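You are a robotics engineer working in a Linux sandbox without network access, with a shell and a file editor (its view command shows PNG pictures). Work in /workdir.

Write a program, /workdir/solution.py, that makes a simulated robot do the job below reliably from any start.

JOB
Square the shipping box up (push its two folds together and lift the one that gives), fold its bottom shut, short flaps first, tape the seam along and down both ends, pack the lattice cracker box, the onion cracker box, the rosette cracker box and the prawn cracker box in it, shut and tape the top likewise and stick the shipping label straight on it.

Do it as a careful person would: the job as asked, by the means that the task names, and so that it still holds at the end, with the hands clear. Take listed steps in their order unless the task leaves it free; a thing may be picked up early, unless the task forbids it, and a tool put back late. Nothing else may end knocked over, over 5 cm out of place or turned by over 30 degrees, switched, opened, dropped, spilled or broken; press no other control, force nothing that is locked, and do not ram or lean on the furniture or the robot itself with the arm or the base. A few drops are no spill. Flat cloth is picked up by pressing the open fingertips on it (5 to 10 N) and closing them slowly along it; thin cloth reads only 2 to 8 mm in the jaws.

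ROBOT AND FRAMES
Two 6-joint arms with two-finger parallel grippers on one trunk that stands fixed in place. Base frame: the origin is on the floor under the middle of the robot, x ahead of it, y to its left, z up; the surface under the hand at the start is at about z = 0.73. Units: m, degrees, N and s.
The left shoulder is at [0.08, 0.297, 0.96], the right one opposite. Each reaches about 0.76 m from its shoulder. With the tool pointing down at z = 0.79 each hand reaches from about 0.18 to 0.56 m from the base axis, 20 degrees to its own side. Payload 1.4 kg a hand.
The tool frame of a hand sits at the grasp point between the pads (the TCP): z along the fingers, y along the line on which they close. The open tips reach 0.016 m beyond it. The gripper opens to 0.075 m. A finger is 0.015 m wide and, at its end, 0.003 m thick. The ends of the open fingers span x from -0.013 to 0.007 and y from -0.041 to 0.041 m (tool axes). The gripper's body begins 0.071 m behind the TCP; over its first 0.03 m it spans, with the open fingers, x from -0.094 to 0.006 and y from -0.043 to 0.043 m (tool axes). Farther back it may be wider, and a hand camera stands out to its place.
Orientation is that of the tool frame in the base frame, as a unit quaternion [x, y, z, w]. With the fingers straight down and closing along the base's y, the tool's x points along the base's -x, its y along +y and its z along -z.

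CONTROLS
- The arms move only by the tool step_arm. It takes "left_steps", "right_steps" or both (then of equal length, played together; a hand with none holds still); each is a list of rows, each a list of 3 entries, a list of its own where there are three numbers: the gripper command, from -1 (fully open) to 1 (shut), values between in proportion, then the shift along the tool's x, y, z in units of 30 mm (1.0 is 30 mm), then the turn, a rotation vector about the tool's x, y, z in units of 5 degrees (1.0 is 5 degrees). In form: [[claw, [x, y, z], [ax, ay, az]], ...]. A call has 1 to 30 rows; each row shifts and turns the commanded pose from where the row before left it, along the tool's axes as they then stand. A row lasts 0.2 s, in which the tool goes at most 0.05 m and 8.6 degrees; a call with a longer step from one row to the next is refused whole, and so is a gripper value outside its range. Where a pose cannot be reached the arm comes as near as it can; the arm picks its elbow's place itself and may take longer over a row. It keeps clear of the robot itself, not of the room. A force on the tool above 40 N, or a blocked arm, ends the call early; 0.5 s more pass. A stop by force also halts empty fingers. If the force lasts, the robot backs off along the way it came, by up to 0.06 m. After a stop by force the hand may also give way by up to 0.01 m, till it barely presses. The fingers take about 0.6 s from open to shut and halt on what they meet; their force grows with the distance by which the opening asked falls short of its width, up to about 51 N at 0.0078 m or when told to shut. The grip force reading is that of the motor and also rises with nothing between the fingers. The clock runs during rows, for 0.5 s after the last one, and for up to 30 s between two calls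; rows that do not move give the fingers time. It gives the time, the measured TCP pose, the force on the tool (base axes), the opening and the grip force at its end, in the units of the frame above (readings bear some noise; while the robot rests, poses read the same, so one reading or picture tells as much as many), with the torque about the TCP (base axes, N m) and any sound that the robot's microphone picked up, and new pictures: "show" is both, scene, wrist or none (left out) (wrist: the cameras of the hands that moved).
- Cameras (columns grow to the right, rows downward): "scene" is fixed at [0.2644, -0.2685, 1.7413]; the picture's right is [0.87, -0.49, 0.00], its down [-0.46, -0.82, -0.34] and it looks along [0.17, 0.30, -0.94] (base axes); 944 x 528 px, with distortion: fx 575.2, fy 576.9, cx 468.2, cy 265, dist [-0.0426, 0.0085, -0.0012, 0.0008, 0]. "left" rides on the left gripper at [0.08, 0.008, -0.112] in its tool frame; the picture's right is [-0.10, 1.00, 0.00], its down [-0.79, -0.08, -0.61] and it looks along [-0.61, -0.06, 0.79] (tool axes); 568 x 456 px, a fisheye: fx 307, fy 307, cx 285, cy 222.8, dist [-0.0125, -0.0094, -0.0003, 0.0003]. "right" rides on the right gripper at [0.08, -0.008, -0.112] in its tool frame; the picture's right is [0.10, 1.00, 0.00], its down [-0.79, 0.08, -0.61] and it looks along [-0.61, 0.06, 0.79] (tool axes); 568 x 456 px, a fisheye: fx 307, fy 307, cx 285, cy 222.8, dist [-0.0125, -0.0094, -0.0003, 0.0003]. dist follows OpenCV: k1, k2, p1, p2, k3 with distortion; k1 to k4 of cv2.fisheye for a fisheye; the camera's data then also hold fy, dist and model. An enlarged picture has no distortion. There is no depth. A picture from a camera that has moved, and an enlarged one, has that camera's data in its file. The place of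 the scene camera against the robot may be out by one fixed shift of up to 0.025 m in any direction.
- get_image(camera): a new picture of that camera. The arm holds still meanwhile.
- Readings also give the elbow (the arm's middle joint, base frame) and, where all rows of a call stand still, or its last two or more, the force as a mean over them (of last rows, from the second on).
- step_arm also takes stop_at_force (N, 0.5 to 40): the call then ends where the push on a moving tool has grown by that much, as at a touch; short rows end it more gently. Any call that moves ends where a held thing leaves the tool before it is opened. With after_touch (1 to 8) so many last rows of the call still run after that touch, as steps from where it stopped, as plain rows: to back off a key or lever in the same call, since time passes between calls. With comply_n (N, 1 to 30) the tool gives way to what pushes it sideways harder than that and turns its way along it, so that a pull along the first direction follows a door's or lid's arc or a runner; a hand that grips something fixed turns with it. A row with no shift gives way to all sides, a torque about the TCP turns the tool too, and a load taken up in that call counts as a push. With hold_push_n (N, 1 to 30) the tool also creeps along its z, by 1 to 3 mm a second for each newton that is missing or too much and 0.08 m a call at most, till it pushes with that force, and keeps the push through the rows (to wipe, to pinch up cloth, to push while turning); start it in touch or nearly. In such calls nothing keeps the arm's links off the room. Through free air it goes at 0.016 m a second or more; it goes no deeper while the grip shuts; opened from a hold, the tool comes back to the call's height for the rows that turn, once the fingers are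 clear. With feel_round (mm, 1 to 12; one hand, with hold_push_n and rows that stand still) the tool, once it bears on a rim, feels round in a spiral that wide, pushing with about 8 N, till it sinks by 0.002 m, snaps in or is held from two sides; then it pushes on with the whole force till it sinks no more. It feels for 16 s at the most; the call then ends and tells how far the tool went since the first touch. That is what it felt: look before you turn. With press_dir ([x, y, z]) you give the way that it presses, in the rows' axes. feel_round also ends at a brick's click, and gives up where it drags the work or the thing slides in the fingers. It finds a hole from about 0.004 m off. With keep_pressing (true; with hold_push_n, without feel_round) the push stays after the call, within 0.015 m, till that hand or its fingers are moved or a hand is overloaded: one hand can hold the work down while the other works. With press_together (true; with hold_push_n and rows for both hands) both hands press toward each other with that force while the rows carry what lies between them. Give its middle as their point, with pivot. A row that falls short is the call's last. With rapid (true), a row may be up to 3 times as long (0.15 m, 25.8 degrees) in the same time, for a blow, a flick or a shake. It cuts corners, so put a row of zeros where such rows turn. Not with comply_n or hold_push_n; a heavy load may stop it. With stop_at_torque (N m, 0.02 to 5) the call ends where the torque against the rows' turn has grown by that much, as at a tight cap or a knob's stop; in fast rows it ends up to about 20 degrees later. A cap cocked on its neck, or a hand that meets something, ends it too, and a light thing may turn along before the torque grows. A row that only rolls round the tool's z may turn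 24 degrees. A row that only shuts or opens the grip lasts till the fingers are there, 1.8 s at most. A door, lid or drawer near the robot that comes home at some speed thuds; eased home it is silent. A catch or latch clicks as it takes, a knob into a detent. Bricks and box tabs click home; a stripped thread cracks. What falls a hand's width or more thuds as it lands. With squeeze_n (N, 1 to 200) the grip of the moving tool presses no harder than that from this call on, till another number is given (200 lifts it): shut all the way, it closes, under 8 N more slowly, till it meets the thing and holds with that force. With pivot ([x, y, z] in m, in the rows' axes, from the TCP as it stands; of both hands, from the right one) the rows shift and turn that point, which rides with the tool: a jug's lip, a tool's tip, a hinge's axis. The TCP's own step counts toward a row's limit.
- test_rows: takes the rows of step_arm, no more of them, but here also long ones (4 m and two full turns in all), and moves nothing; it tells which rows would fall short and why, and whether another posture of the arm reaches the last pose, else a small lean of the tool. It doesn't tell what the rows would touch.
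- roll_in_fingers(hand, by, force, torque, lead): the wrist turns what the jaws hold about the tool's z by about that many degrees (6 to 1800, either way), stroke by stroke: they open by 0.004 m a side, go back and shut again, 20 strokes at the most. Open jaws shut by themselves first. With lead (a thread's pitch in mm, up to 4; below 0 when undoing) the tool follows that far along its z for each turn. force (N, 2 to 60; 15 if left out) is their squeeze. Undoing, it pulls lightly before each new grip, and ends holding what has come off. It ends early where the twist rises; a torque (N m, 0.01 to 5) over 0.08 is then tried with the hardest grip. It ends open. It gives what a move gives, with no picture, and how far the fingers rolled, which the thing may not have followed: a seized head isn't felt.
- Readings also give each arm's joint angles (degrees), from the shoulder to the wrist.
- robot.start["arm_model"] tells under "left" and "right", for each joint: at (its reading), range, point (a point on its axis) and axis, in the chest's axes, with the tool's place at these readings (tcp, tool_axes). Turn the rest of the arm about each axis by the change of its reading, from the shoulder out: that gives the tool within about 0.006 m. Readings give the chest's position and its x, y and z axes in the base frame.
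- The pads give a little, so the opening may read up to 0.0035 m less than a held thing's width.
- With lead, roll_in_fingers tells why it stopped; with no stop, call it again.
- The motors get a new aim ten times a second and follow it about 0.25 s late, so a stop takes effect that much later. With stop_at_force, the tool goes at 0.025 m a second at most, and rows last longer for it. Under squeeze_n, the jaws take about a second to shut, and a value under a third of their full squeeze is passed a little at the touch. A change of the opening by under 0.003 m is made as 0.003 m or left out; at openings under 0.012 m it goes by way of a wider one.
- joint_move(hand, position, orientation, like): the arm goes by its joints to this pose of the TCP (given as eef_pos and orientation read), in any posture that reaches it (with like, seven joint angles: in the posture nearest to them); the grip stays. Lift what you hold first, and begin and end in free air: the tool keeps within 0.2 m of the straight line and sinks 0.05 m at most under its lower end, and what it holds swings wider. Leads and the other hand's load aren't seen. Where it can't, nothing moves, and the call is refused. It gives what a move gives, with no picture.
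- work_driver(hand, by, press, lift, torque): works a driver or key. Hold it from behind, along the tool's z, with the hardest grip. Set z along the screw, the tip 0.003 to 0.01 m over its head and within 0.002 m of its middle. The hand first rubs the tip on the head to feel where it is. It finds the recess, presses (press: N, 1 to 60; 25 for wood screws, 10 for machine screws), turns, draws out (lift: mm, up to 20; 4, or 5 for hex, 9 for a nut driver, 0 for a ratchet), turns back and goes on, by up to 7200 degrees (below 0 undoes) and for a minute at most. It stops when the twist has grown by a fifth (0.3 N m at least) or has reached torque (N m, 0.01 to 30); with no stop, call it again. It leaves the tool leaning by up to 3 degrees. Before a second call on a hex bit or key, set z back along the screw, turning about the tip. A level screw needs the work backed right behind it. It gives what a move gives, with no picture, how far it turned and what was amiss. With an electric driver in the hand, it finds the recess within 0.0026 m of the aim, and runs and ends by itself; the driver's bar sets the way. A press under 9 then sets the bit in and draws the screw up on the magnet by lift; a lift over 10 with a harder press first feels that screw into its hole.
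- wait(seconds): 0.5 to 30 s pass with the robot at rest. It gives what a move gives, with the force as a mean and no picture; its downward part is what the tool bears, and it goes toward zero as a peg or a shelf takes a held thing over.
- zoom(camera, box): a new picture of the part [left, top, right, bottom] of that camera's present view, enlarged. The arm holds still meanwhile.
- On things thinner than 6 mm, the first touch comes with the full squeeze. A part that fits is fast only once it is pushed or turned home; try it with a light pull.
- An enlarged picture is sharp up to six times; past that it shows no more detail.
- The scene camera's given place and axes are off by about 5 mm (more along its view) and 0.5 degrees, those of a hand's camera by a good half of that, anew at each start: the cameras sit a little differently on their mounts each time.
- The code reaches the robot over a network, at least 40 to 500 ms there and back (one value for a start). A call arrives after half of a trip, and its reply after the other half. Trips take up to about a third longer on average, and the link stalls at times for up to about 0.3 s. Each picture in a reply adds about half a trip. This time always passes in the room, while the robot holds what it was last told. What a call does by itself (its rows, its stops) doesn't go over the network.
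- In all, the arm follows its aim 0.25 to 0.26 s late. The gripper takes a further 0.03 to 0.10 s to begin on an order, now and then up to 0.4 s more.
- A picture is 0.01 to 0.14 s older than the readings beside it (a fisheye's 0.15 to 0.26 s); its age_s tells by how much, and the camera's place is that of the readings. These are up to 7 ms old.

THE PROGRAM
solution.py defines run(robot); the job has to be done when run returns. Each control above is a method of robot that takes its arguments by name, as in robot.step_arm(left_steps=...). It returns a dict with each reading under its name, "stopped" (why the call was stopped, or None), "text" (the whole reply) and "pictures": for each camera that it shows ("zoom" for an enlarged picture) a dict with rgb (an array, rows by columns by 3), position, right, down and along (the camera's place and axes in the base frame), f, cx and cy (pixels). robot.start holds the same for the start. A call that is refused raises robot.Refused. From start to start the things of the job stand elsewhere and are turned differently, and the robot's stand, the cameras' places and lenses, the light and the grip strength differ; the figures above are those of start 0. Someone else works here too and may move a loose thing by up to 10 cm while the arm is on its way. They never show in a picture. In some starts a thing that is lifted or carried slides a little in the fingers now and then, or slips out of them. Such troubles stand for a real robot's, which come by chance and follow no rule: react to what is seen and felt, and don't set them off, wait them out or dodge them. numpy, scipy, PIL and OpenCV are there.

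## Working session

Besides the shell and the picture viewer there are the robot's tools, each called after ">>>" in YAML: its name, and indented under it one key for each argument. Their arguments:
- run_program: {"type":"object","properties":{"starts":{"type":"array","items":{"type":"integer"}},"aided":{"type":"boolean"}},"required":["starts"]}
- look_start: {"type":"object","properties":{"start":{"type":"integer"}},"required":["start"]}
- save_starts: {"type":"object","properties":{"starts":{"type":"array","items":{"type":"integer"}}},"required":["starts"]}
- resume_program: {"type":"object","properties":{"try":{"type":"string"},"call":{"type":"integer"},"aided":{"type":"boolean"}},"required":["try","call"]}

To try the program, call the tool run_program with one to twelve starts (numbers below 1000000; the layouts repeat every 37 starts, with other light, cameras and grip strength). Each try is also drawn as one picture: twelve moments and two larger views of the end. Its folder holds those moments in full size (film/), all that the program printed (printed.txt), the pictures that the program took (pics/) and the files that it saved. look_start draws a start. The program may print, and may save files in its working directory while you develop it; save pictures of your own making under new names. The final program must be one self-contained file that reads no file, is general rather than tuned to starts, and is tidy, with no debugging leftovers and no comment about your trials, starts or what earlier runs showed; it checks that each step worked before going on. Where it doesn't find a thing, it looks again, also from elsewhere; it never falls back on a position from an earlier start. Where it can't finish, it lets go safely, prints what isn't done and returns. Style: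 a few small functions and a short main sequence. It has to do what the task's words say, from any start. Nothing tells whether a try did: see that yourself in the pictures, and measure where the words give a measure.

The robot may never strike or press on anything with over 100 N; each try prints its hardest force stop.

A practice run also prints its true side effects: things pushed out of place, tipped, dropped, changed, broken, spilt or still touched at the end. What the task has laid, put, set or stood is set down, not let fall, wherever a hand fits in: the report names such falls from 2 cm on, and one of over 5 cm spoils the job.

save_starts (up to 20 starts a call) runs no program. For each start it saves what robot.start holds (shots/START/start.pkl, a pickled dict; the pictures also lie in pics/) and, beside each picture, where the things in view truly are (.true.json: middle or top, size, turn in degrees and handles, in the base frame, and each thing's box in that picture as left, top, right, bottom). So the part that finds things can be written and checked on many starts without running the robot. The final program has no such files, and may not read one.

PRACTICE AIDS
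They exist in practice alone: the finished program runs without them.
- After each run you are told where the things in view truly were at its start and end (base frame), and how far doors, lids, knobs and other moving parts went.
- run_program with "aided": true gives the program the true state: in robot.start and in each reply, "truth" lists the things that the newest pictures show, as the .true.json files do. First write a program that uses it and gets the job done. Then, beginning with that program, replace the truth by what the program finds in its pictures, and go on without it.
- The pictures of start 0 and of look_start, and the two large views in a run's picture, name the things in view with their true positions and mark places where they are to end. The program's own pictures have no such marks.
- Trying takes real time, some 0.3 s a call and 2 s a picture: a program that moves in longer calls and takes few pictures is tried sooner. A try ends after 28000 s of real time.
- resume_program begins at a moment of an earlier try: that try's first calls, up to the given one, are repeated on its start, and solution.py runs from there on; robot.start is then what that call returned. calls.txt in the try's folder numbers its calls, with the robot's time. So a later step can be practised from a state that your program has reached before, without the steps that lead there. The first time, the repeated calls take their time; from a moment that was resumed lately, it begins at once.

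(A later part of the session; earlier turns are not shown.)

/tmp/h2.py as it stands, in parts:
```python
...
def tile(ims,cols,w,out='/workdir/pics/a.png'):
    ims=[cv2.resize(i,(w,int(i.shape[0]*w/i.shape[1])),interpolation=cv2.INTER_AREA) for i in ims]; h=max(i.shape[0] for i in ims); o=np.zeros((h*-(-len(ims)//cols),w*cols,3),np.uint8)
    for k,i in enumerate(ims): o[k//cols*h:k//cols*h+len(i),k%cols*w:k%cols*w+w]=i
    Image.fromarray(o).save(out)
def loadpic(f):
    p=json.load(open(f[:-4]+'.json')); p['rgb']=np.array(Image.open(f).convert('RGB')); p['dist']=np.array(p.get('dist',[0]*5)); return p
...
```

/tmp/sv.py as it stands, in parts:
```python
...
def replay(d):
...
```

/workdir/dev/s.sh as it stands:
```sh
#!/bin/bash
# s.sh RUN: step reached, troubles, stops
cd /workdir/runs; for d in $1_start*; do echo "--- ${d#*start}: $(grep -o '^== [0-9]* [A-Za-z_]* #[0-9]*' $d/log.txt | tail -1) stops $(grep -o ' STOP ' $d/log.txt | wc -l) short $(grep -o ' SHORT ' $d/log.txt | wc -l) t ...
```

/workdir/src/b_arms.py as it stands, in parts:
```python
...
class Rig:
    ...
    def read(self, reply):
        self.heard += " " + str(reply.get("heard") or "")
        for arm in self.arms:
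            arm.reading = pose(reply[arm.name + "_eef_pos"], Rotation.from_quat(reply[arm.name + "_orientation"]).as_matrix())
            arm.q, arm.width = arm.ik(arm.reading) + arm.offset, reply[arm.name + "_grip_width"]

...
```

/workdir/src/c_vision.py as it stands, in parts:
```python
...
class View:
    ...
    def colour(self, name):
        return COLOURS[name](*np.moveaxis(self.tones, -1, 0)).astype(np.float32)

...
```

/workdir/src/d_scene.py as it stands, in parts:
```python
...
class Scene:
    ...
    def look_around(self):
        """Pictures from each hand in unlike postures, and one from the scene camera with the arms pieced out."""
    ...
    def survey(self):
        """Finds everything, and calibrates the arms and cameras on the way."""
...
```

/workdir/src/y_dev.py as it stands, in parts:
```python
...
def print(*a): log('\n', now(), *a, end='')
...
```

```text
truly, at the start (base frame, m): shipping box middle [0.43, -0.101, 0.732], turned 3.0 degrees; lattice cracker box middle [0.322, 0.098, 0.749], turned -18.0 degrees; shipping box inside top [0.432, -0.146, 0.813], turned 3.0 degrees; onion cracker box middle [0.322, 0.269, 0.749], turned -113.0 degrees; rosette cracker box middle [0.508, 0.105, 0.749], turned 57.0 degrees; prawn cracker box middle [0.545, 0.287, 0.749], turned 37.0 degrees; shipping label middle [0.644, 0.121, 0.805], turned -88.0 degrees; shipping box left top flap middle [0.395, -0.016, 0.738], turned to 0.0 degrees (shut 90.0, open 0.0); shipping box left wall middle [0.399, -0.103, 0.738], turned to 2.0 degrees (shut 90.0, open 0.0); shipping box front top flap middle [0.425, -0.01, 0.732], turned to 0.0 degrees (shut 90.0, open 0.0); shipping box left bottom flap middle [0.404, -0.19, 0.738], turned to 0.0 degrees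 (shut 90.0, open 0.0); shipping box front bottom flap middle [0.435, -0.192, 0.732], turned to 0.0 degrees (shut 90.0, open 0.0); shipping box back top flap middle [0.584, -0.001, 0.741], turned to 0.0 degrees (shut 90.0, open 0.0); shipping box back wall middle [0.589, -0.093, 0.741], turned to 178.0 degrees (shut 90.0, open 0.0); shipping box back bottom flap middle [0.594, -0.184, 0.741], turned to 0.0 degrees (shut 90.0, open 0.0); label feeder middle [0.67, 0.122, 0.767], turned -88.0 degrees
truly, at the end (base frame, m): shipping box middle [0.367, -0.072, 0.863], turned -94.0 degrees; lattice cracker box middle [0.258, 0.228, 0.042], turned -154.0 degrees; shipping box inside top [0.447, -0.078, 0.911], turned -94.0 degrees; onion cracker box middle [0.322, 0.269, 0.749], turned -113.0 degrees; rosette cracker box middle [0.508, 0.105, 0.749], turned 57.0 degrees; prawn cracker box middle [0.545, 0.287, 0.749], turned 37.0 degrees; shipping label middle [0.644, 0.121, 0.805], turned -88.0 degrees; shipping box left bottom flap middle [0.373, -0.043, 0.951], turned to -0.6 degrees (shut 90.0, open 0.0); shipping box front bottom flap middle [0.364, -0.072, 0.954], turned to 1.1 degrees (shut 90.0, open 0.0); shipping box left wall middle [0.376, -0.042, 0.864], turned to 2.0 degrees (shut 90.0, open 0.0); shipping box right bottom flap middle [0.353, -0.262, 0.949], turned to 0.7 degrees (shut 90.0, open 0.0); shipping box back bottom flap middle [0.362, -0.232, 0.954], turned to -0.3 degrees (shut 90.0, open 0.0); shipping box right wall middle [0.356, -0.262, 0.862], turned to 2.0 degrees (shut 90.0, open 0.0); shipping box back wall middle [0.365, -0.232, 0.862], turned to 178.0 degrees (shut 90.0, open 0.0); shipping box left top flap middle [0.379, -0.042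, 0.776], turned to -0.7 degrees (shut 90.0, open 0.0); shipping box front top flap middle [0.37, -0.071, 0.772], turned to 0.5 degrees (shut 90.0, open 0.0)
truly, parts that move: shipping box left top flap turns from 90 (shut) to 0 (open) degrees: 0 at the start, -0.9 to 0.4 on the way, -0.7 at the end; shipping box left wall turns from 90 (shut) to 0 (open) degrees: 2 at the start, 2 to 38.5 on the way, 2 at the end; shipping box front top flap turns from 90 (shut) to 0 (open) degrees: 0 at the start, -0.7 to 1.4 on the way, 0.5 at the end; shipping box left bottom flap turns from 90 (shut) to 0 (open) degrees: 0 at the start, -2.1 to 8.1 on the way, -0.6 at the end; shipping box front bottom flap turns from 90 (shut) to 0 (open) degrees: 0 at the start, -8 to 2.7 on the way, 1.1 at the end; shipping box back top flap turns from 90 (shut) to 0 (open) degrees: 0 at the start, -0.4 to 1 on the way, 0 at the end; shipping box back wall turns from 90 (shut) to 0 (open) degrees: 178 at the start, 141.5 to 178 on the way, 178 at the end; shipping box back bottom flap turns from 90 (shut) to 0 (open) degrees: 0 at the start, -5.9 to 2 on the way, -0.3 at the end

start 124: the program ran to its end; ended at 1631 s after 1074 calls; force stops 1, the hardest at 42 N; side effects: none; picture: runs/118_start124/film.png
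truly, at the start (base frame, m): shipping box middle [0.5, -0.088, 0.732], turned -90.0 degrees; lattice cracker box middle [0.341, 0.084, 0.749], turned 92.0 degrees; shipping box inside top [0.455, -0.088, 0.813], turned -90.0 degrees; onion cracker box middle [0.418, 0.271, 0.749], turned -81.0 degrees; rosette cracker box middle [0.499, 0.101, 0.749], turned 15.0 degrees; prawn cracker box middle [0.505, 0.321, 0.749], turned 78.0 degrees; shipping label middle [0.625, 0.162, 0.805], turned -90.0 degrees; shipping box left bottom flap middle [0.413, -0.058, 0.738], turned to 0.0 degrees (shut 90.0, open 0.0); shipping box front bottom flap middle [0.409, -0.088, 0.732], turned to 0.0 degrees (shut 90.0, open 0.0); shipping box left wall middle [0.5, -0.058, 0.738], turned to 2.0 degrees (shut 90.0, open 0.0); shipping box back bottom flap middle [0.409, -0.248, 0.741], turned to 0.0 degrees (shut 90.0, open 0.0); shipping box back wall middle [0.5, -0.248, 0.741], turned to 178.0 degrees (shut 90.0, open 0.0); shipping box left top flap middle [0.587, -0.058, 0.738], turned to 0.0 degrees (shut 90.0, open 0.0); shipping box front top flap middle [0.591, -0.088, 0.732], turned to 0.0 degrees (shut 90.0, open 0.0); shipping box back top flap middle [0.591, -0.248, 0.741], turned to 0.0 degrees (shut 90.0, open 0.0); label feeder middle [0.651, 0.162, 0.767], turned -90.0 degrees
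truly, at the end (base frame, m): shipping box middle [0.547, -0.064, 0.782], turned -46.0 degrees; shipping label middle [0.506, -0.102, 0.835], turned -136.0 degrees
truly, parts that move: shipping box left bottom flap turns from 90 (shut) to 0 (open) degrees: 0 at the start, -1.4 to 162.4 on the way, 89.7 at the end; shipping box front bottom flap turns from 90 (shut) to 0 (open) degrees: 0 at the start, -2.9 to 90.3 on the way, 90 at the end; shipping box left wall turns from 90 (shut) to 0 (open) degrees: 2 at the start, 2 to 110 on the way, 91.6 at the end; shipping box back bottom flap turns from 90 (shut) to 0 (open) degrees: 0 at the start, -11.4 to 90.3 on the way, 90 at the end; shipping box back wall turns from 90 (shut) to 0 (open) degrees: 178 at the start, 70 to 178 on the way, 88.4 at the end; shipping box left top flap turns from 90 (shut) to 0 (open) degrees: 0 at the start, -1 to 169.2 on the way, 90 at the end; shipping box front top flap turns from 90 (shut) to 0 (open) degrees: 0 at the start, -21.3 to 90.3 on the way, 90.3 at the end; shipping box back top flap turns from 90 (shut) to 0 (open) degrees: 0 at the start, -3.8 to 90.3 on the way, 89.9 at the end
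```

```bash
cd /workdir; dev/s.sh 118; for s in 115 121; do echo "=== $s"; cat runs/118_start$s/printed.txt | tail -20; tail -n 12 runs/118_start$s/log.txt | cut -c1-400; done
```

```text
--- 111: == 55 recover #605 stops 1 short 0 thud 1
 #143 Trouble: the box is not where it should be fold_short_flaps look look
 #179 Trouble: the box is not where it should be fold_short_flaps square look
 #203 Trouble: the box is not where it should be fold_short_flaps look look
 #227 Trouble: the box is not where it should be fold_short_flaps look look
 #605 Trouble: the gun was not found tape_seam put put
--- 112: == 99 DONE #880 stops 0 short 0 thud 0
 #880 label_in [-0.002 -0.002 -0.215] 0.95 ('-18,7,-6', '2')
--- 113: == 56 recover #847 stops 1 short 3 thud 0
 #354 Trouble: the tape does not run tape_seam down_left_end lay
 #454 Trouble: the tape does not run tape_seam down_left_end lay
 #553 Trouble: the tape does not run tape_seam down_left_end lay
 #659 Trouble: the tape does not run tape_seam along_seam lay
 #847 Trouble: the right hand got no grip on the flap turn_over take
--- 114: == 455 recover #878 stops 0 short 0 thud 0
 #495 Trouble: the tape does not run tape_seam down_left_end lay
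 #595 Trouble: the tape does not run tape_seam down_left_end lay
 #676 Trouble: the tape does not run tape_seam up_right_end lay
 #777 Trouble: the tape does not run tape_seam down_left_end lay
 #878 Trouble: the tape does not run tape_seam down_left_end lay
--- 115:  stops 0 short 0 thud 0
--- 116: == 453 recover #382 stops 0 short 0 thud 0
 #219 Trouble: the right hand cannot reach far enough fold_short_flaps take settle
 #250 Trouble: the right hand cannot reach far enough fold_short_flaps take settle
 #282 Trouble: the right hand cannot reach far enough fold_short_flaps take settle
 #343 Trouble: the box is not where it should be fold_short_flaps fold_short_flap <genexpr>
 #382 Trouble: the box is not where it should be fold_short_flaps fold_short_flap <genexpr>
--- 118: == 99 DONE #1025 stops 1 short 0 thud 0
 #381 Trouble: the tape does not run tape_seam down_left_end lay
 #482 Trouble: the tape does not run tape_seam down_left_end lay
 #1025 label_in [ 0.    -0.002 -0.34 ] 0.95 ('3,-7,-6', '-2')
--- 119: == 99 DONE #811 stops 0 short 0 thud 1
 #811 label_in [ 0.001  0.    -0.245] 0.95 ('2,1,-6', '-1')
--- 121:  stops 0 short 0 thud 0
 #55 Trouble: the left camera does not show the things survey calibrate check
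 #111 Trouble: the left camera does not show the things survey calibrate check
 #111 EXC Trouble('no survey') check:27
--- 122: == 99 DONE #808 stops 1 short 0 thud 0
 #808 label_in [-0.003  0.    -0.497] 0.95 ('-8,-7,-5', '-1')
--- 123: == 453 recover #375 stops 0 short 0 thud 1
 #255 Trouble: the box is not where it should be fold_short_flaps look look
 #291 Trouble: the box is not where it should be fold_short_flaps square look
 #315 Trouble: the box is not where it should be fold_short_flaps look look
 #351 Trouble: the box is not where it should be fold_short_flaps square look
 #375 Trouble: the box is not where it should be fold_short_flaps look look
--- 124: == 99 DONE #1074 stops 1 short 0 thud 0
 #242 Trouble: a short flap would not stay down fold_short_flaps fold_short_flap check
 #461 Trouble: the tape does not run tape_seam down_left_end lay
 #1074 label_in [ 0.009 -0.004 -0.521] 0.76 ('3,13,-6', '1')
=== 115
=== 121

 #55 Trouble: the left camera does not show the things survey calibrate check
 #111 Trouble: the left camera does not show the things survey calibrate check
 #111 EXC Trouble('no survey') check:27
```

```bash
cd /workdir; ls runs/118_start115; tail -5 runs/118_start115/calls.txt; cat runs/118_start115/printed.txt; cat /tmp/sv.py; cat /tmp/h2.py; cat /tmp/p1.py
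```

```text
calls.txt
film
film.png
log.txt
pics
printed.txt
solution.py
51 93.6 s step_arm
52 93.9 s get_image
53 94.2 s get_image
54 99.3 s step_arm
55 99.6 s get_image
# offline replay of a survey: python3 sv.py RUN_startN ...
exec(open('/tmp/h2.py').read())
def truth_of(n):
    out={}
    for f in glob.glob(f'/workdir/shots/{n%37}/pics/*.true.json'):
        t=json.load(open(f)); out.update({x['name']:x for x in (t if isinstance(t,list) else t['things'])})
    return out
def true_spot(TR,name):
    if name=='flat':
        i=TR.get('shipping box inside'); return i and np.r_[(np.array(i['top'])+0.08*toward(i['yaw'])+0.045*toward(i['yaw']+90))[:2],i['yaw']]
    t=TR.get(dict(label='shipping label',gun='red tape gun').get(name,name+' cracker box'))
    if not t: return None
    if name=='gun': return np.r_[(np.array(t['centre'])+spin(2,t['yaw'])@[-0.0934,-0.017,0])[:2],t['yaw']]
    return np.r_[t['centre'][:2],t['yaw']+90*(name=='label')]
def off(TR,name,T):
    t=true_spot(TR,name)
    if t is None: return '(%.2f,%.2f,%.0f)'%tuple(spot_of(T))
    d=spot_of(T)-t; return '%.0f,%.0f/%.0f'%(d[0]*1000,d[1]*1000,wrapped(d[2]))
SH=[]; _F=Fit.__init__
def _i(s,*a,**k): _F(s,*a,**k); SH.append(s.share)
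Fit.__init__=_i
class Replay(Fake):
    def __init__(s,d):
        n=int(d.split('start')[-1]); Fake.__init__(s,n%37); s.files=sorted(f for f in glob.glob(f'/workdir/runs/{d}/pics/*.png'))
        s.start['pictures']={c:loadpic(f'/workdir/runs/{d}/pics/000_{c}.png') for c in('scene','left','right')}
        s.q={c:[f for f in s.files if f.endswith(c+'.png')][1:] for c in('scene','left','right')}; s.TR=truth_of(n)
    def get_image(s,camera): return dict(pictures={camera:loadpic(s.q[camera].pop(0))})
def replay(d):
    r=Replay(d); s=Scene(Rig(r)); m0={a:inverse(pose(Fake(int(d.split('start')[-1])%37).start[a.name+'_eef_pos'],Rotation.from_quat(r.start[a.name+'_orientation']).as_matrix()))@camera_pose(Fake(int(d.split('start')[-1])%37).start['pictures'][a.name]) for a in s.rig.arms}
    for a in s.rig.arms: a.camera=m0[a]
    def park(arm): arm.q=np.array([5 if arm.side>0 else -65,-35,110,65,90,0.]); arm.aim=arm.pose
    def transit(arm,*a,**k): arm.q=arm.ik(camera_pose(loadpic(r.q[arm.name][0]))@inverse(m0[arm]))+arm.offset; arm.aim=arm.pose
    s.park=park; s.rig.transit=transit; s.rig.grip=lambda *a,**k:0; s.postures=lambda arm,count,*t:range(count)
    if int(d[:3])<94:
        s.postures=lambda arm,count,*t:range(6); r.q['scene']=r.q['scene'][:1]*20; v0=s.view; keep={}
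        def view(arm=None):
            if arm: return v0(arm)
            if not keep: keep[0]=v0()
            return copy.copy(keep[0])
        s.view=view; [park(a) for a in s.rig.arms]; view()
    s.seek=lambda n:print(' SEEK',n,end='')
    f0=s.find; s.seen=[]
    def find(name,views,*a,**k):
        SH.clear(); ok=f0(name,views,*a,**k); s.seen.append((name,views)); print('',name[:3],ok and off(r.TR,name,s.at[name]),'/'.join('%.0f'%(100*x) for x in SH),end=';'); SH.clear(); return ok
    s.find=find; s.TR=r.TR
    return s
if __name__=='__main__' and sys.argv[0].endswith('sv.py'):
  for d in sys.argv[1:]:
    s=replay(d); t=time.time(); print(d,end='')
    try: s.survey()
    except (Trouble,IndexError) as e: print(' EXC',repr(e),end='')
    print('\n   =>',*[n[:3]+' '+off(s.TR,n,T)+';' for n,T in s.at.items()],'%.0fs'%(time.time()-t))
import os,sys,glob,json,pickle,time; os.chdir('/tmp')
from PIL import Image
exec(''.join(open(f).read() for f in sorted(glob.glob('/workdir/src/[a-x]_*.py'))))
np.set_printoptions(precision=3,suppress=True,linewidth=200)
def tile(ims,cols,w,out='/workdir/pics/a.png'):
    ims=[cv2.resize(i,(w,int(i.shape[0]*w/i.shape[1])),interpolation=cv2.INTER_AREA) for i in ims]; h=max(i.shape[0] for i in ims); o=np.zeros((h*-(-len(ims)//cols),w*cols,3),np.uint8)
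    for k,i in enumerate(ims): o[k//cols*h:k//cols*h+len(i),k%cols*w:k%cols*w+w]=i
    Image.fromarray(o).save(out)
def loadpic(f):
    p=json.load(open(f[:-4]+'.json')); p['rgb']=np.array(Image.open(f).convert('RGB')); p['dist']=np.array(p.get('dist',[0]*5)); return p
def draw(view,fits=(),r=1):
    im=np.ascontiguousarray(view.picture['rgb']).copy(); im[view.free<0.5]=im[view.free<0.5]//2+np.array([0,0,60],np.uint8)
    for f in fits:
        for e in f.edges():
            if e.view is view:
                for (u,v),o in zip(e.uv,e.outline): cv2.circle(im,(int(round(u)),int(round(v))),r,(255,0,0) if o else (0,255,255),-1)
    return im
class Fake:
    class Refused(Exception): pass
    def __init__(s,n): s.start=pickle.load(open(f'/workdir/shots/{n}/start.pkl','rb'))
    def get_image(s,camera): return s.start
    def step_arm(s,**k):
        for h in('left','right'):
            if h+'_steps' in k:
                T=pose(s.start[h+'_eef_pos'],Rotation.from_quat(s.start[h+'_orientation']).as_matrix())
                for g,d,w in k[h+'_steps']: T=T@pose(np.array(d)*0.03,Rotation.from_rotvec(np.array(w)*5,degrees=True).as_matrix())
                s.start[h+'_eef_pos']=T[:3,3]; s.start[h+'_orientation']=Rotation.from_matrix(T[:3,:3]).as_quat(); s.start[h+'_grip_width']=(1-g)*0.0375
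        return s.start
HS={}
def hashed(d):
    if d not in HS: HS[d]={int(np.array(Image.open(g).convert('RGB'))[::7,::7].sum()):g for g in glob.glob(d+'/pics/*.png')}
    return HS[d]
def undump(d,views):
    out=[]
    for T,spread,free,(n,name,tone) in views:
        f=hashed(d)[n]
        v=View(loadpic(f),T,(1,1),tone); v.spread=spread; v.free=np.unpackbits(free)[:v.free.size].reshape(v.free.shape).astype(np.float32); v.file=f; out.append(v)
    return out
exec(open('/tmp/h2.py').read())
LAY=pickle.load(open('/tmp/layouts.pkl','rb')); LAY[31]['table']=np.array([0.357,-0.38,-45]); LAY[31]['leaflet']=np.array([0.44,-0.53,-45]); LAY[36]['leaflet']=np.array([0.55,-0.42,-41])
for n,(x,y,a) in {6:(0.037,-0.524,-14),21:(0.076,-0.527,-23),28:(0.155,-0.478,-41),31:(0.108,-0.497,-45)}.items(): LAY[n]['gun']=np.r_[(np.array([x,y,0])+spin(2,a)@[-0.0934,-0.017,0])[:2],a]
def mk(n):
    s=Scene(Rig(Fake(n))); s.at={k:level(v,THINGS[k][1]) for k,v in LAY[n].items()}; return s
```

```bash
cd /workdir; for s in 111 123; do echo "=== $s"; head -n 32 runs/118_start$s/log.txt | sed 's/\[[lr] gap[^]]*\]//g' | cut -c1-260; done
```

```text
=== 111
 lea ; fla 6,8/1; lab 10,5/-0; gun 13,-0/1; lat 6,2/0; oni 4,3/1; ros 5,5/0; pra 5,5/0;
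 tab (0.577,-0.117,0); fla 8,2/0; lea ; lab 6,4/0; gun 15,2/0; lat 6,2/0; oni 5,4/0; ros 6,5/1; pra 7,5/0;
== 0 make_room #55 t=90
 #55 take r gun 8 gun 15,2/0; w22 True
 #62 put gun (0.350,-0.600,30) inhand 0 -15,-0,1 85 gun 14,2/0;
== 1 unfold #71 t=135 spot (0.464,-0.160,-102) 15
 #75 slide (0.409,-0.117,-90) mv2 2[-0,0,0,-0] 94 T2[0,-0,0,0] e9,1,-0/-0 l-1,1,-1 
 #82 slide (0.469,-0.161,-100) mv6 2[-0,0,-0,-0] 94 T2[0,-0,-0,0] e10,2,-0/0 l-1,-2,-1 
 #86 slide (0.470,-0.161,-99) mv1 2[-0,0,-0,-0] 96 T2[0,-0,-0,0] e10,1,-0/0 l-1,-1,-2 r-1,1,-0 
 #91 prise (0.468,-0.160,-100) mv2 2[-0,0,-0,-0] 96 T2[0,-0,-0,0] e9,3,-0/0 l-1,-2,-2 r1,2,-1 
 #107 prise (0.476,-0.133,-101) mv40 23[1,-0,-0,0] 37/87 T22[0,-0,-,0] e10,2,1/0 l-1,-2,-2 r1,3,0 
== 2 stand_up #107 t=198 spot (0.416,-0.076,-70) 14
 #111 stand_up (0.476,-0.132,-101) mv1 22[1,-0,-0,-1] 94 T22[0,-0,0,0] e11,3,0/-0 r0,1,2 
 #127 stand_up (0.415,-0.083,-70) mv7 38[-3,-1,-0,-2] 72 T37[0,-0,0,1] e7,2,-0/1 l-3,-1,0 r2,1,1 
== 3 fold_short_flaps #127 t=234
 #131 take (0.416,-0.082,-70) mv1 38[-1,-2,0,-1] 75 T37[0,-0,0,1] e7,3,-0/0 l-1,-1,1 r2,1,1  spot (0.440,-0.064,-92) 16
 #143 fold_shor (0.406,-0.127,-92) mv0 38[-1,-2,0,-1] 8/14 T2[1,-0,-0,0] e70,38,-2/2 l2,-0,0 r-1,0,0 FAILED
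 #143 Trouble: the box is not where it should be fold_short_flaps look look
== 53 recover #143 t=252
 #152 locate (0.328,-0.164,-100) mv86 15[0,5,3,-1] 30/63/16/25/22/2/5/9/18/2/20/10/20 T15[1,-0,-,0] e10,-1,-0/0 l0,0,0 r1,0,0 
== 103 fold_short_flaps #152 t=266
 #156 take (0.327,-0.162,-100) mv3 16[1,6,4,0] 70 T15[1,-0,0,0] e9,2,-0/-0 l-2,-0,1 r0,2,-1  spot (0.440,-0.064,-92) 16
 #167 fold_shor (0.357,-0.143,-95) mv22 10[2,5,4,1] 67 T2[-1,-0,2,0] e4,3,-0/-2 l2,-1,1 r0,0,-0   
 #179 square (0.422,-0.100,-95) mv0 68[2,5,4,1] 8/16 T2[6,4,-6,-3] e49,24,-3/-10 l1,-0,1 r-1,0,-1 FAILED
 #179 Trouble: the box is not where it should be fold_short_flaps square look
== 153 recover #179 t=308
 #188 locate (0.350,-0.095,-89) mv71 18[2,5,1,-1] 18/72/37/20/23/6/3/5/14/7/1/3/22 T18[1,1,-0,-0] e10,3,-0/-1 l-0,-0,-0 r0,1,1 
== 203 fold_short_flaps #188 t=321
 #192 take (0.349,-0.096,-89) mv1 18[2,6,5,-1] 59 T18[1,1,-0,-0] e9,2,-0/-0 l-0,-1,2 r0,0,-0  spot (0.440,-0.064,-92) 16
 #203 fold_shor (0.382,-0.139,-92) mv0 18[2,6,5,-1] 29/35 T2[-1,1,2,-0] e42,6,-2/2 l0,1,-1 r-0,-1,0 FAILED
 #203 Trouble: the box is not where it should be fold_short_flaps look look
== 253 recover #203 t=344
=== 123
 lea ; fla -4,6/1; lab -3,13/1; gun 9,6/1; lat -1,7/1; oni -4,9/-0; ros -2,11/0; pra 0,16/1;
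 tab (0.619,-0.107,1); fla 1,10/1; lea ; lab -5,13/1; gun 11,11/2; lat -4,7/1; oni -7,9/0; ros -3,11/1; pra -5,15/2;
== 0 make_room #55 t=94
 #55 take r gun 8 gun 12,10/2; w22 True
 #63 put gun (0.475,-0.600,40) inhand -0 -16,-1,-1 81 gun 13,9/1;
== 1 unfold #73 t=154 spot (0.464,-0.208,-111) 12
 #77 slide (0.510,-0.086,4) mv1 2[-0,0,0,-0] 93 T2[0,-,0,0] e0,11,-1/1 l1,1,-1 
 #84 slide (0.480,-0.203,-29) mv10 2[-0,0,0,-0] 93 T2[0,-,0,0] e2,11,-1/1 l3,1,-1 
 #87 slide (0.473,-0.209,-32) mv4 2[-0,0,0,0] 91 T2[0,-,0,0] e2,11,-1/1 l3,1,-1 
 #90 slide (0.475,-0.209,-32) mv1 2[-0,0,0,0] 92 T2[0,-,0,0] e3,11,-1/1 l2,1,-2 
 #94 slide (0.475,-0.209,-32) mv0 2[-0,0,0,0] 94 T2[0,-,0,0] e3,11,-1/1 l1,0,-2 
 #102 slide (0.466,-0.218,-67) mv15 2[-0,0,0,0] 85 T2[0,-,0,0] e2,9,-1/1 l0,-0,-1 r2,2,-0 
 #106 slide (0.463,-0.217,-69) mv4 2[-0,0,0,0] 86 T2[0,-,0,0] e2,9,-1/1 l0,-1,-1 r1,1,-0 
 #110 slide (0.453,-0.211,-69) mv6 2[-0,0,0,0] 91 T2[0,-,0,0] e2,9,-1/1 l1,-1,-1 r2,1,-0 
 #114 slide (0.454,-0.211,-70) mv1 2[-0,0,0,0] 95 T2[0,-,0,0] e2,10,-1/1 l1,-1,-2 r-0,2,-0 
 #118 slide (0.453,-0.209,-70) mv2 2[-0,0,0,0] 91 T2[0,-,0,0] e2,11,-1/1 l2,1,-3 
 #125 slide (0.465,-0.221,-101) mv15 2[-0,0,0,0] 92 T2[0,-,-0,0] e3,10,-1/1 l0,-1,-1 
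 #128 slide (0.459,-0.219,-105) mv3 2[-0,0,0,0] 93 T2[0,-,-0,0] e3,9,-1/1 l-0,-1,-1 
 #132 slide (0.460,-0.219,-105) mv1 2[-0,0,0,0] 95 T2[0,-,-0,0] e3,8,-1/1 l-0,-0,-1 r-1,1,-0 
 #136 slide (0.459,-0.220,-105) mv1 2[-0,0,0,0] 90 T2[0,-,-0,0] e2,7,-1/1 l1,0,-1 
 #143 slide (0.467,-0.219,-109) mv11 2[-0,0,0,0] 93 T2[0,-0,-0,0] e3,9,-0/1 l-1,-2,-1 
 #146 slide (0.472,-0.215,-113) mv7 2[-0,0,0,0] 88 T2[0,-0,-0,0] e3,8,-1/1 l-1,-1,-1 
 #149 slide (0.472,-0.216,-113) mv6 2[-0,0,0,0] 89 T2[0,-0,-0,0] e2,8,-1/1 l-0,-0,-0 
 #153 slide (0.468,-0.204,-112) mv8 2[-0,0,0,0] 93 T2[0,-0,-0,0] e2,8,-1/1 l1,1,-1 r-1,-1,0 
 #157 slide (0.469,-0.204,-112) mv1 2[-0,0,0,0] 96 T2[0,-0,-0,0] e4,8,-1/1 l1,1,-1 r-2,-0,-0 
 #162 prise (0.469,-0.204,-112) mv1 2[-0,0,0,0] 94 T2[0,-0,-0,0] e4,8,-0/1 l-2,-1,-1 r0,3,-0 
 #176 prise (0.443,-0.259,-110) mv61 3[-0,0,-0,0] 57/16/92/55 T2[0,-0,-,0] e4,7,2/1 l-2,-1,-1 r-0,1,-0  spot (0.464,-0.220,-116) 12
 #181 slide (0.443,-0.259,-110) mv1 2[-0,0,0,-0] 92 T2[0,-,0,0] e4,8,-1/1 l-0,0,-3 r-1,1,1 
 #188 slide (0.461,-0.241,-123) mv21 2[-0,0,0,-0] 95 T2[0,-0,0,0] e5,10,-0/1 r-0,1,-0 
 #191 slide (0.464,-0.231,-121) mv2 2[-0,0,0,-0] 95 T2[0,-0,0,0] e5,10,-0/1 r-0,0,-0 
 #194 slide (0.467,-0.217,-115) mv9 2[-0,0,0,-0] 93 T2[0,-,0,0] e4,10,-1/1 r-0,0,-0 
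 #198 slide (0.465,-0.218,-112) mv3 2[-0,0,0,0] 92 T2[0,-,0,0] e4,9,-1/1 l-1,-0,-4 r0,1,0 
```

```bash
cd /tmp; (timeout 250 /usr/bin/time -v python3 sv.py 118_start115 2>&1 | grep -v '^\s' | head -20); (timeout 200 python3 sv.py 118_start121)
```

```text
timeout: failed to run command ‘/usr/bin/time’: No such file or directory
118_start121 EXC Trouble('the left camera does not show the things')
   => tab (0.82,-0.05,9); fla 106,-85/-77; 3s
```

```bash
cd /workdir; for s in 113 114 118 124; do echo "=== $s"; grep -B3 -m2 'tape does not run' runs/118_start$s/log.txt | sed 's/\[[lr] gap[^]]*\]//g' | cut -c1-700; done; echo; grep -A3 '== 5 tape\|== 10 tape' runs/118_start112/log.txt runs/118_start119/log.txt -h | cut -c1-600
```

```text
=== 113
 #288 fold_long (0.461,-0.130,-39) mv8 90[90,90,91,90] 81/63 T92[90,91,90,90] e-7,-3,-0/1 l3,0,1 r-1,3,-1 
== 5 tape_seam #288 t=420
 #288 take r gun 8 gun -11,-2/-0; w22 True inhand 5 -2,-0,-4 91 inhand 5 -1,-0,-4 91 85,11y-56 101,35y-40 123,-65 123,-54 123,-48R 122,-31 122,-8R 136,3 139,29 97,12R 70,12R 46,12R 14,12R -20,13R -49,13R -78,13R -91,13 -97,12R -107,12 -130,-7y-8 -111,-9R -110,-21R -111,-45y5 -111,-46 -111,-58 -111,-54y8 -111,-53y8 -111,-43 -111,-48y-9 -111,-48y-10 -110,-50y14 -110,-51y14 -110,-51y17 -110,-47y-13 -110,-47y-17 -110,-47y-17
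 #354 Trouble: the tape does not run tape_seam down_left_end lay
--
 #387 fold_long (0.470,-0.140,-39) mv2 91[90,90,93,92] 80/69 T92[90,91,90,90] e-8,-4,-0/0 l2,-0,1 r1,1,1 
== 105 tape_seam #387 t=578
 #387 take r gun 8 gun -9,-1/0; w22 True inhand 6 -2,-0,-3 88 inhand 5 -2,-0,-4 89 84,11y-54 98,39y-40 124,-62 124,-56 124,-48R 124,-32 124,-12R 137,5 140,33 101,12R 69,12R 44,12R 16,12R -20,13R -49,14R -76,14R -89,14 -98,12R -106,12 -129,-8y-8 -111,-9R -110,-19R -111,-46 -111,-49 -111,-58 -111,-58y6 -110,-53y9 -111,-44 -111,-43y-7 -111,-44y-8 -110,-57y9 -109,-55y13 -109,-51y17 -108,-45y-11 -108,-44y-15 -108,-46y-18
 #454 Trouble: the tape does not run tape_seam down_left_end lay
=== 114
 #430 fold_long (0.466,-0.114,-38) mv4 92[90,90,90,90] 83/59 T92[90,93,90,90] e-6,-12,-0/-1 l2,-2,0 r0,3,-0 
== 5 tape_seam #430 t=728
 #430 take r gun 8 gun -14,-6/-2; w22 True inhand 5 -1,-0,-5 87 inhand 5 -1,-0,-6 89 86,9y-53 101,34y-40 123,-62 123,-56 123,-46R 123,-33 123,-10R 131,5 135,33 102,12R 71,12R 48,12R 17,12R -22,12R -50,12R -77,12R -91,12R -100,12 -109,12 -129,-15y-9 -118,-3R -119,-20R -119,-46 -119,-48 -118,-55 -118,-53y6 -118,-53y8 -119,-51 -119,-48y-8 -119,-49y-10 -119,-49y12 -119,-48y16 -119,-49y17 -119,-48y-10 -119,-47y-14 -118,-48y-17
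 #495 Trouble: the tape does not run tape_seam down_left_end lay
--
 #528 fold_long (0.467,-0.116,-38) mv2 93[90,90,92,92] 86/65 T92[90,93,90,90] e-7,-12,-0/-1 l1,-2,0 r2,1,0 
== 105 tape_seam #528 t=894
 #528 take r gun 8 gun -14,-8/-1; w22 True inhand 5 -3,0,-8 88 inhand 5 -2,0,-9 90 85,8y-53 98,35y-43 123,-65 123,-56 123,-48R 123,-32 123,-10R 132,6 135,31 98,12R 71,12R 48,12R 17,12R -23,13R -48,13R -79,12R -91,12R -100,12 -108,12 -128,-11y-6 -114,-7R -114,-18R -114,-43 -114,-47 -113,-57 -113,-54y8 -114,-52y10 -113,-50 -113,-49y-7 -114,-49y-9 -114,-49y12 -114,-50y16 -114,-48y18 -113,-48y-12 -113,-48y-16 -113,-48y-18 <snap>
 #595 Trouble: the tape does not run tape_seam down_left_end lay
=== 118
 #314 fold_long (0.465,-0.120,-39) mv5 91[90,90,90,91] 75/54 T92[90,91,90,90] e4,5,-0/1 l1,-2,2 r0,1,-0 
== 5 tape_seam #314 t=462
 #314 take r gun 8 gun 12,2/1; w22 True inhand 5 -3,0,-3 88 inhand 5 -3,0,-4 88 83,11y-56 99,35y-42 120,-62 120,-55 120,-47R 119,-30 119,-13R 132,3 133,32 95,12R 70,12R 45,11R 16,11R -21,11R -49,10R -81,9R -90,9 -99,12R -108,12 -128,-3 -116,-10R -116,-20R -116,-45 -116,-49 -116,-56 -117,-55y7 -117,-55y9 -117,-47 -116,-48y-8 -117,-50y-9 -117,-51y14 -117,-51y15 -117,-50y17 -116,-46y-13 -116,-46y-16 -116,-48y-18
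 #381 Trouble: the tape does not run tape_seam down_left_end lay
--
 #414 fold_long (0.469,-0.126,-38) mv2 92[90,90,90,90] 83/69 T92[90,91,90,90] e3,4,-0/1 l1,-2,1 r1,-1,1 
== 105 tape_seam #414 t=617
 #414 take r gun 8 gun 12,3/1; w22 True inhand 6 -5,0,-2 91 inhand 5 -5,1,-3 88 84,11y-54 97,35y-42 120,-63 120,-52 120,-47R 120,-32 120,-11R 129,3 134,33 98,12R 71,12R 45,12R 17,12R -21,11R -53,10R -78,9R -91,9 -99,11R -106,12 -124,4 -140,-23y-13 -122,-0R -122,-21R -122,-47 -122,-48 -122,-56 -122,-55y7 -122,-54y8 -122,-48 -122,-49y-6 -122,-47y-8 -123,-51y11 -123,-49y15 -122,-49y16 -122,-46y-10 -122,-46y-17 -122,-47y-17
 #482 Trouble: the tape does not run tape_seam down_left_end lay
=== 124
 #395 fold_long (0.470,-0.121,-39) mv4 91[90,90,91,91] 73/44 T92[90,92,90,90] e-9,-10,0/-0 l2,-1,1 r-0,3,-1 
== 5 tape_seam #395 t=601
 #395 take r gun 8 gun -12,-7/-0; w22 True inhand 5 -3,-0,-5 91 inhand 4 -3,-0,-5 90 84,9y-54 99,35y-40 122,-63 122,-55 122,-48R 122,-32 122,-11R 131,4 137,32 96,12R 72,12R 48,12R 19,13R -22,13R -47,14R -78,14R -90,14 -100,12R -108,12 -131,-19y-12 -114,-6R -114,-19R -114,-44 -115,-46 -114,-56y6 -114,-56y7 -114,-54y8 -114,-51y-6 -114,-49y-9 -114,-49y-10 -114,-50y12 -115,-50y16 -114,-49y19 -114,-46y-10 -114,-46y-15 -114,-46y-18
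 #461 Trouble: the tape does not run tape_seam down_left_end lay

== 5 tape_seam #292 t=429
 #292 take r gun 8 gun -11,-12/-3; w22 True inhand 5 -1,0,-3 89 inhand 5 -0,0,-3 92 84,10y-54 101,36y-40 122,-61 122,-48R 122,-36 122,-13R 132,-4 137,28 98,12R 69,12R 45,12R 17,12R -21,12R -49,11R -78,10R -88,9 -97,12R -107,12 -130,-0 -123,-13R -124,-26R -124,-48 -124,-48R -125,-52 -127,-50S -160,-56y-6
 #351 put gun (0.334,-0.607,29) inhand 5 -1,1,-4 88 gun -11,-13/-2;
 #367 tape_seam (0.436,-0.116,-45) mv1 92[90,90,94,94] 83/75 T92[90,90,90,-] e6,-17,-0/-2 l-0,-2,0 r1,-0,0 
--
== 10 tape_seam #747 t=1068
 #747 take r gun 8 gun -11,-13/-2; w22 True inhand 6 0,0,-3 93 inhand 5 0,0,-4 91 81,5y-62 101,35y-39 123,-61R 123,-39SR 123,-16R 137,-0y5 136,16 97,11R 69,11R 44,11R 17,11 14,11R -21,11R -53,11R -79,9R -87,9 -93,12 -106,12R -128,0 -123,-8y7R -124,-26R -125,-44 -124,-46 -124,-49 -124,-50y7 -124,-50y8 -125,-55y-5SR -125,-50y-8 -128,-48y-6S -159,-53y-14
 #808 put gun (0.339,-0.613,29) inhand 4 0,1,-6 89 gun -11,-12/-3;
 #824 tape_seam (0.437,-0.180,-51) mv2 89[90,90,87,85] 91/78 T89[90,90,90,90] e0,-16,4/-3 l-1,-2,2 r0,1,1 
--
== 5 tape_seam #287 t=462
 #287 take r gun 8 gun 2,2/0; w22 True inhand 6 -4,-0,-4 90 inhand 6 -4,-0,-5 88 82,7y-57 102,38y-39 123,-62 122,-55 122,-47R 122,-32 121,-12R 134,4 136,29 94,12R 67,12R 45,12R 18,12 16,12R -24,12R -48,12R -78,12R -90,13 -99,12R -107,12 -126,-3 -112,-12R -112,-26R -112,-47R -112,-59 -115,-53S -147,-57y-7
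 #346 put gun (0.441,-0.628,29) inhand 6 -5,-0,-5 83 gun 2,2/1;
 #363 tape_seam (0.466,-0.135,-38) mv8 91[90,90,86,87] 85/74 T91[90,91,90,90] e-2,1,-0/-0 l-2,-3,2 r1,1,-0 
--
== 10 tape_seam #679 t=1066
 #679 take r gun 8 gun 1,2/1; w22 True inhand 6 -6,-0,-5 89 inhand 7 -7,-0,-5 89 76,3y-62 105,38y-38 123,-65R 124,-41RSR 123,-17R 137,3y6 135,15 98,11R 65,11R 42,12R 16,12R -22,12R -47,12R -77,12R -89,13 -98,12R -108,12 -129,-14y-14 -120,-7R -120,-23 -121,-27R -121,-46 -121,-47 -121,-52SR -121,-57y9S -155,-59
 #736 put gun (0.441,-0.639,30) inhand 7 -8,-0,-5 85 gun 2,3/0;
 #752 tape_seam (0.492,-0.155,-46) mv1 89[90,90,85,88] 90/85 T89[90,90,90,90] e-3,1,4/-180 l-1,-3,2 r1,1,2 
```

```bash
cd /workdir; grep -A6 -m1 'Trouble: the tape' runs/118_start113/log.txt | cut -c1-250; ls runs/118_start113/pics | sed -n '150,400p' | tr '\n' ' ' | cut -c1-900; grep -n 'get_image' runs/118_start113/calls.txt | awk '{print $1}' | cut -d: -f2 | cat -n | awk '$2>350 && $2<392 {printf "%s:%s ", $1,$2}'
```

```text
 #354 Trouble: the tape does not run tape_seam down_left_end lay
== 55 recover #354 t=516 <snap>
 #358 put gun (0.412,-0.651,39) inhand 5 -2,-0,-5 87 gun -9,-2/0;
 #375 locate (0.468,-0.138,-39) mv11 92[91,90,93,84] 84/14/10/19/44/16/14/26/37/21/13/25/24 T92[90,91,90,90] e-10,-2,-0/-0 l-1,-3,3 r1,1,2 
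 #378 locate (0.469,-0.138,-39) mv1 92[89,90,84,85] 86/47/50/47/60/53/61/64/64/66/86 T92[90,91,90,90] e-9,-2,-0/-0 l-1,-3,1 r1,1,1 
== 104 fold_long_flaps #378 t=558 spot (0.464,-0.124,-40) 24
 #387 fold_long (0.470,-0.140,-39) mv2 91[90,90,93,92] 80/69 T92[90,91,90,90] e-8,-4,-0/0 l2,-0,1 r1,1,1 
237_scene.png 238_left.json 238_left.png 239_right.json 239_right.png 241_scene.json 241_scene.png 242_left.json 242_left.png 243_right.json 243_right.png 252_scene.json 252_scene.png 253_left.json 253_left.png 254_right.json 254_right.png 261_scene.json 261_scene.png 262_left.json 262_left.png 263_right.json 263_right.png 292_scene.json 292_scene.png 293_left.json 293_left.png 294_right.json 294_right.png 309_scene.json 309_scene.png 310_left.json 310_left.png 311_right.json 311_right.png 314_scene.json 314_scene.png 315_left.json 315_left.png 316_right.json 316_right.png 322_right.json 322_right.png 325_right.json 325_right.png 385_right.json 385_right.png 395_scene.json 395_scene.png 396_left.json 396_left.png 397_right.json 397_right.png 400_scene.json 400_scene.png 401_left.json 401_left.png 402_right.json 402_right.png 403_scene.json 403_scene.png 404_left.json 404_left.png 405_rig
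```

```bash
cd /tmp; (timeout 120 python3 sv.py 118_start115; echo rc $?)
```

```text
118_start115 lea (0.84,0.01,0) 50/94; fla 21,10/1 96; lab 15,20/1 87; gun (0.58,-0.42,30) 94; lat 16,16/1 88/57; oni 13,25/-1 66/21/74; ros 18,17/1 90/54; pra 13,23/-25 37/27/61/32;
   => tab (0.68,-0.10,2); fla 22,12/2; lea (0.84,0.01,2); lab 11,22/2; gun (0.59,-0.43,32); lat 10,12/2; oni 2,16/1; ros 12,16/2; pra 7,21/-2; 16s
rc 0
```

```bash
cat /sys/fs/cgroup/memory.events /sys/fs/cgroup/memory.peak /sys/fs/cgroup/memory.max 2>/dev/null; free -m; dmesg 2>/dev/null | tail -3; cd /tmp; cat > m1.py <<'E'
import sys,resource; sys.argv=['x']
exec(open('/tmp/sv.py').read())
def rss(t): print(t, resource.getrusage(resource.RUSAGE_SELF).ru_maxrss//1024, 'MB')
rss('start'); s=replay('118_start115'); 
la=s.look_around
def f(): r=la(); rss('look'); return r
s.look_around=f
c=s.calibrate
def g(*a): rss('pre'); c(*a); rss('cal')
s.calibrate=g
rf=s.refine
def h(*a): rss('prer'); rf(*a); rss('refine')
s.refine=h
s.survey(); rss('end')
E
python3 m1.py; python3 - <<'E'
exec(open('/tmp/h2.py').read())
d='/workdir/runs/118_start113/pics/'
ims=[loadpic(d+n+'.png')['rgb'] for n in ('395_scene','396_left','401_left','404_left')]
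tile([ims[0][100:450,250:700]]+ims[1:],2,700)
E
```

```text
               total        used        free      shared  buff/cache   available
Mem:            3984         345        3318          13         554        3638
Swap:              0           0           0
start 103 MB
look 270 MB
pre 536 MB
cal 536 MB
 lea (0.84,0.01,0) 50/94; fla 21,10/1 96; lab 15,20/1 87; gun (0.58,-0.42,30) 94; lat 16,16/1 88/57; oni 13,25/-1 66/21/74; ros 18,17/1 90/54; pra 13,23/-25 37/27/61/32;prer 536 MB
refine 536 MB
pre 536 MB
cal 536 MB
prer 536 MB
refine 536 MB
end 536 MB
```

View /workdir/pics/a.png

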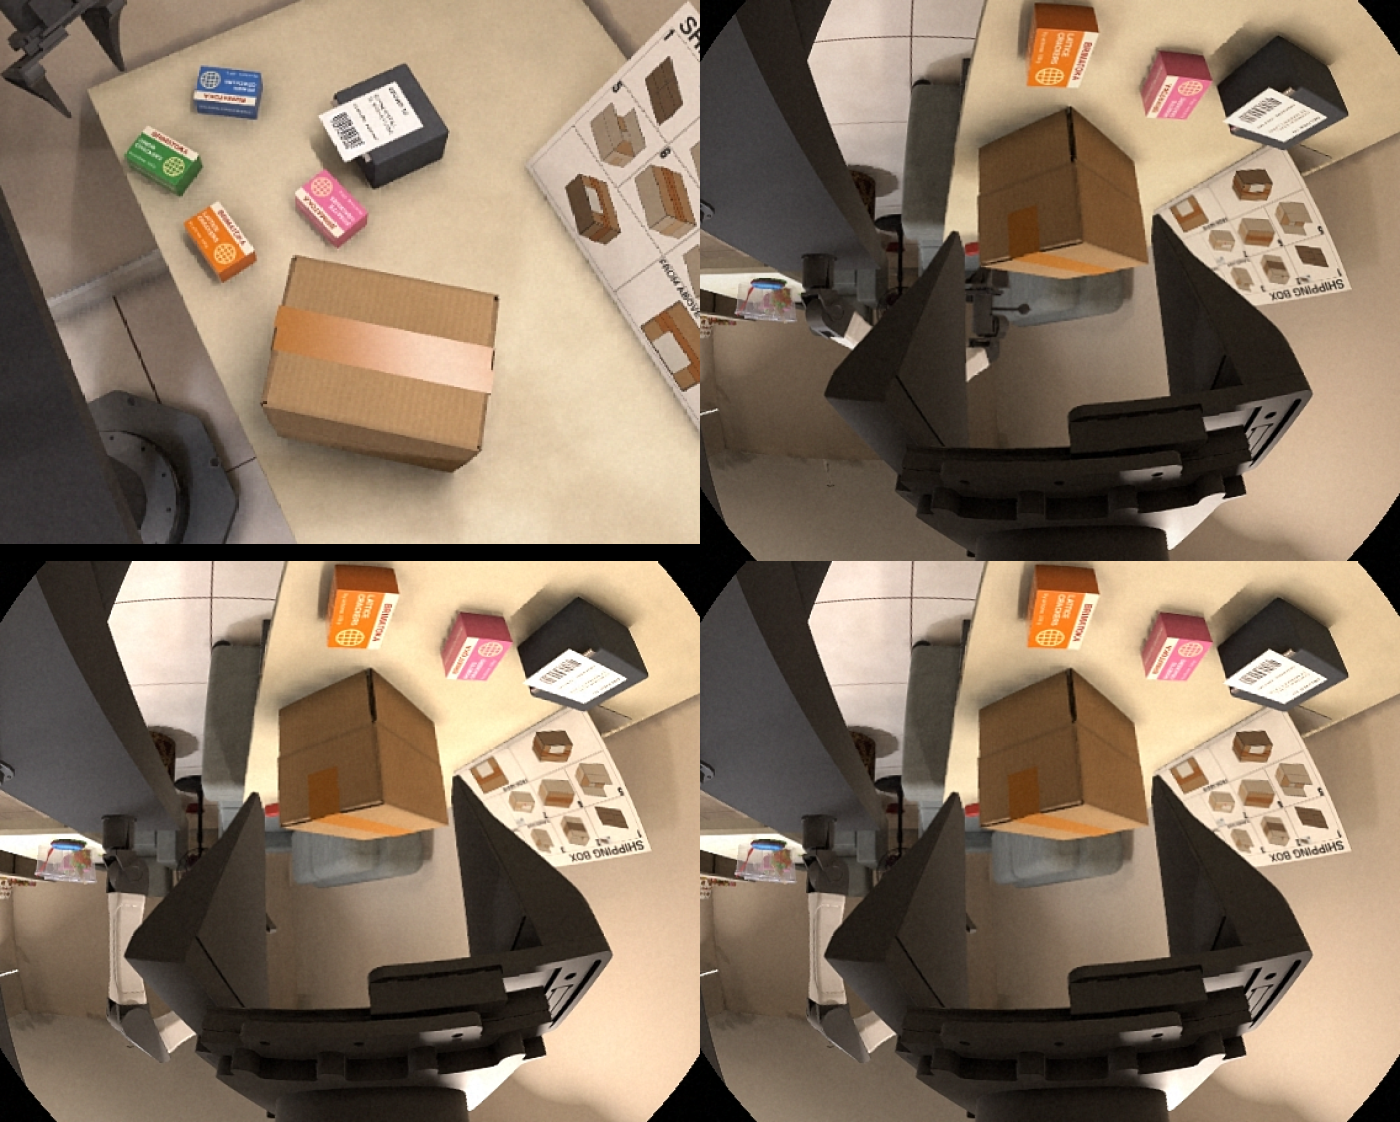

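```bash
cd /tmp; cat > v1.py <<'E'
import sys; a=sys.argv[1:]; sys.argv=['x']
exec(open('/tmp/sv.py').read())
s=replay(a[0]); shots,ov=s.look_around(); print(s.tone)
vs=[ov]+[v for _,_,v in shots]
def cm(v): return np.uint8(255*np.dstack([v.colour('card'),v.colour('table'),1-v.free]))
tile([ov.picture['rgb'],cm(ov)]+[x for v in (vs[2],vs[5],vs[9]) for x in (v.picture['rgb'],cm(v))],4,480)
E
python3 v1.py 118_start121
```

```text
{'left': array([0.118, 0.249, 5.278], dtype=float32), 'right': array([0.124, 0.235, 5.333], dtype=float32), 'scene': array([0.063, 0.209, 5.413], dtype=float32)}
```

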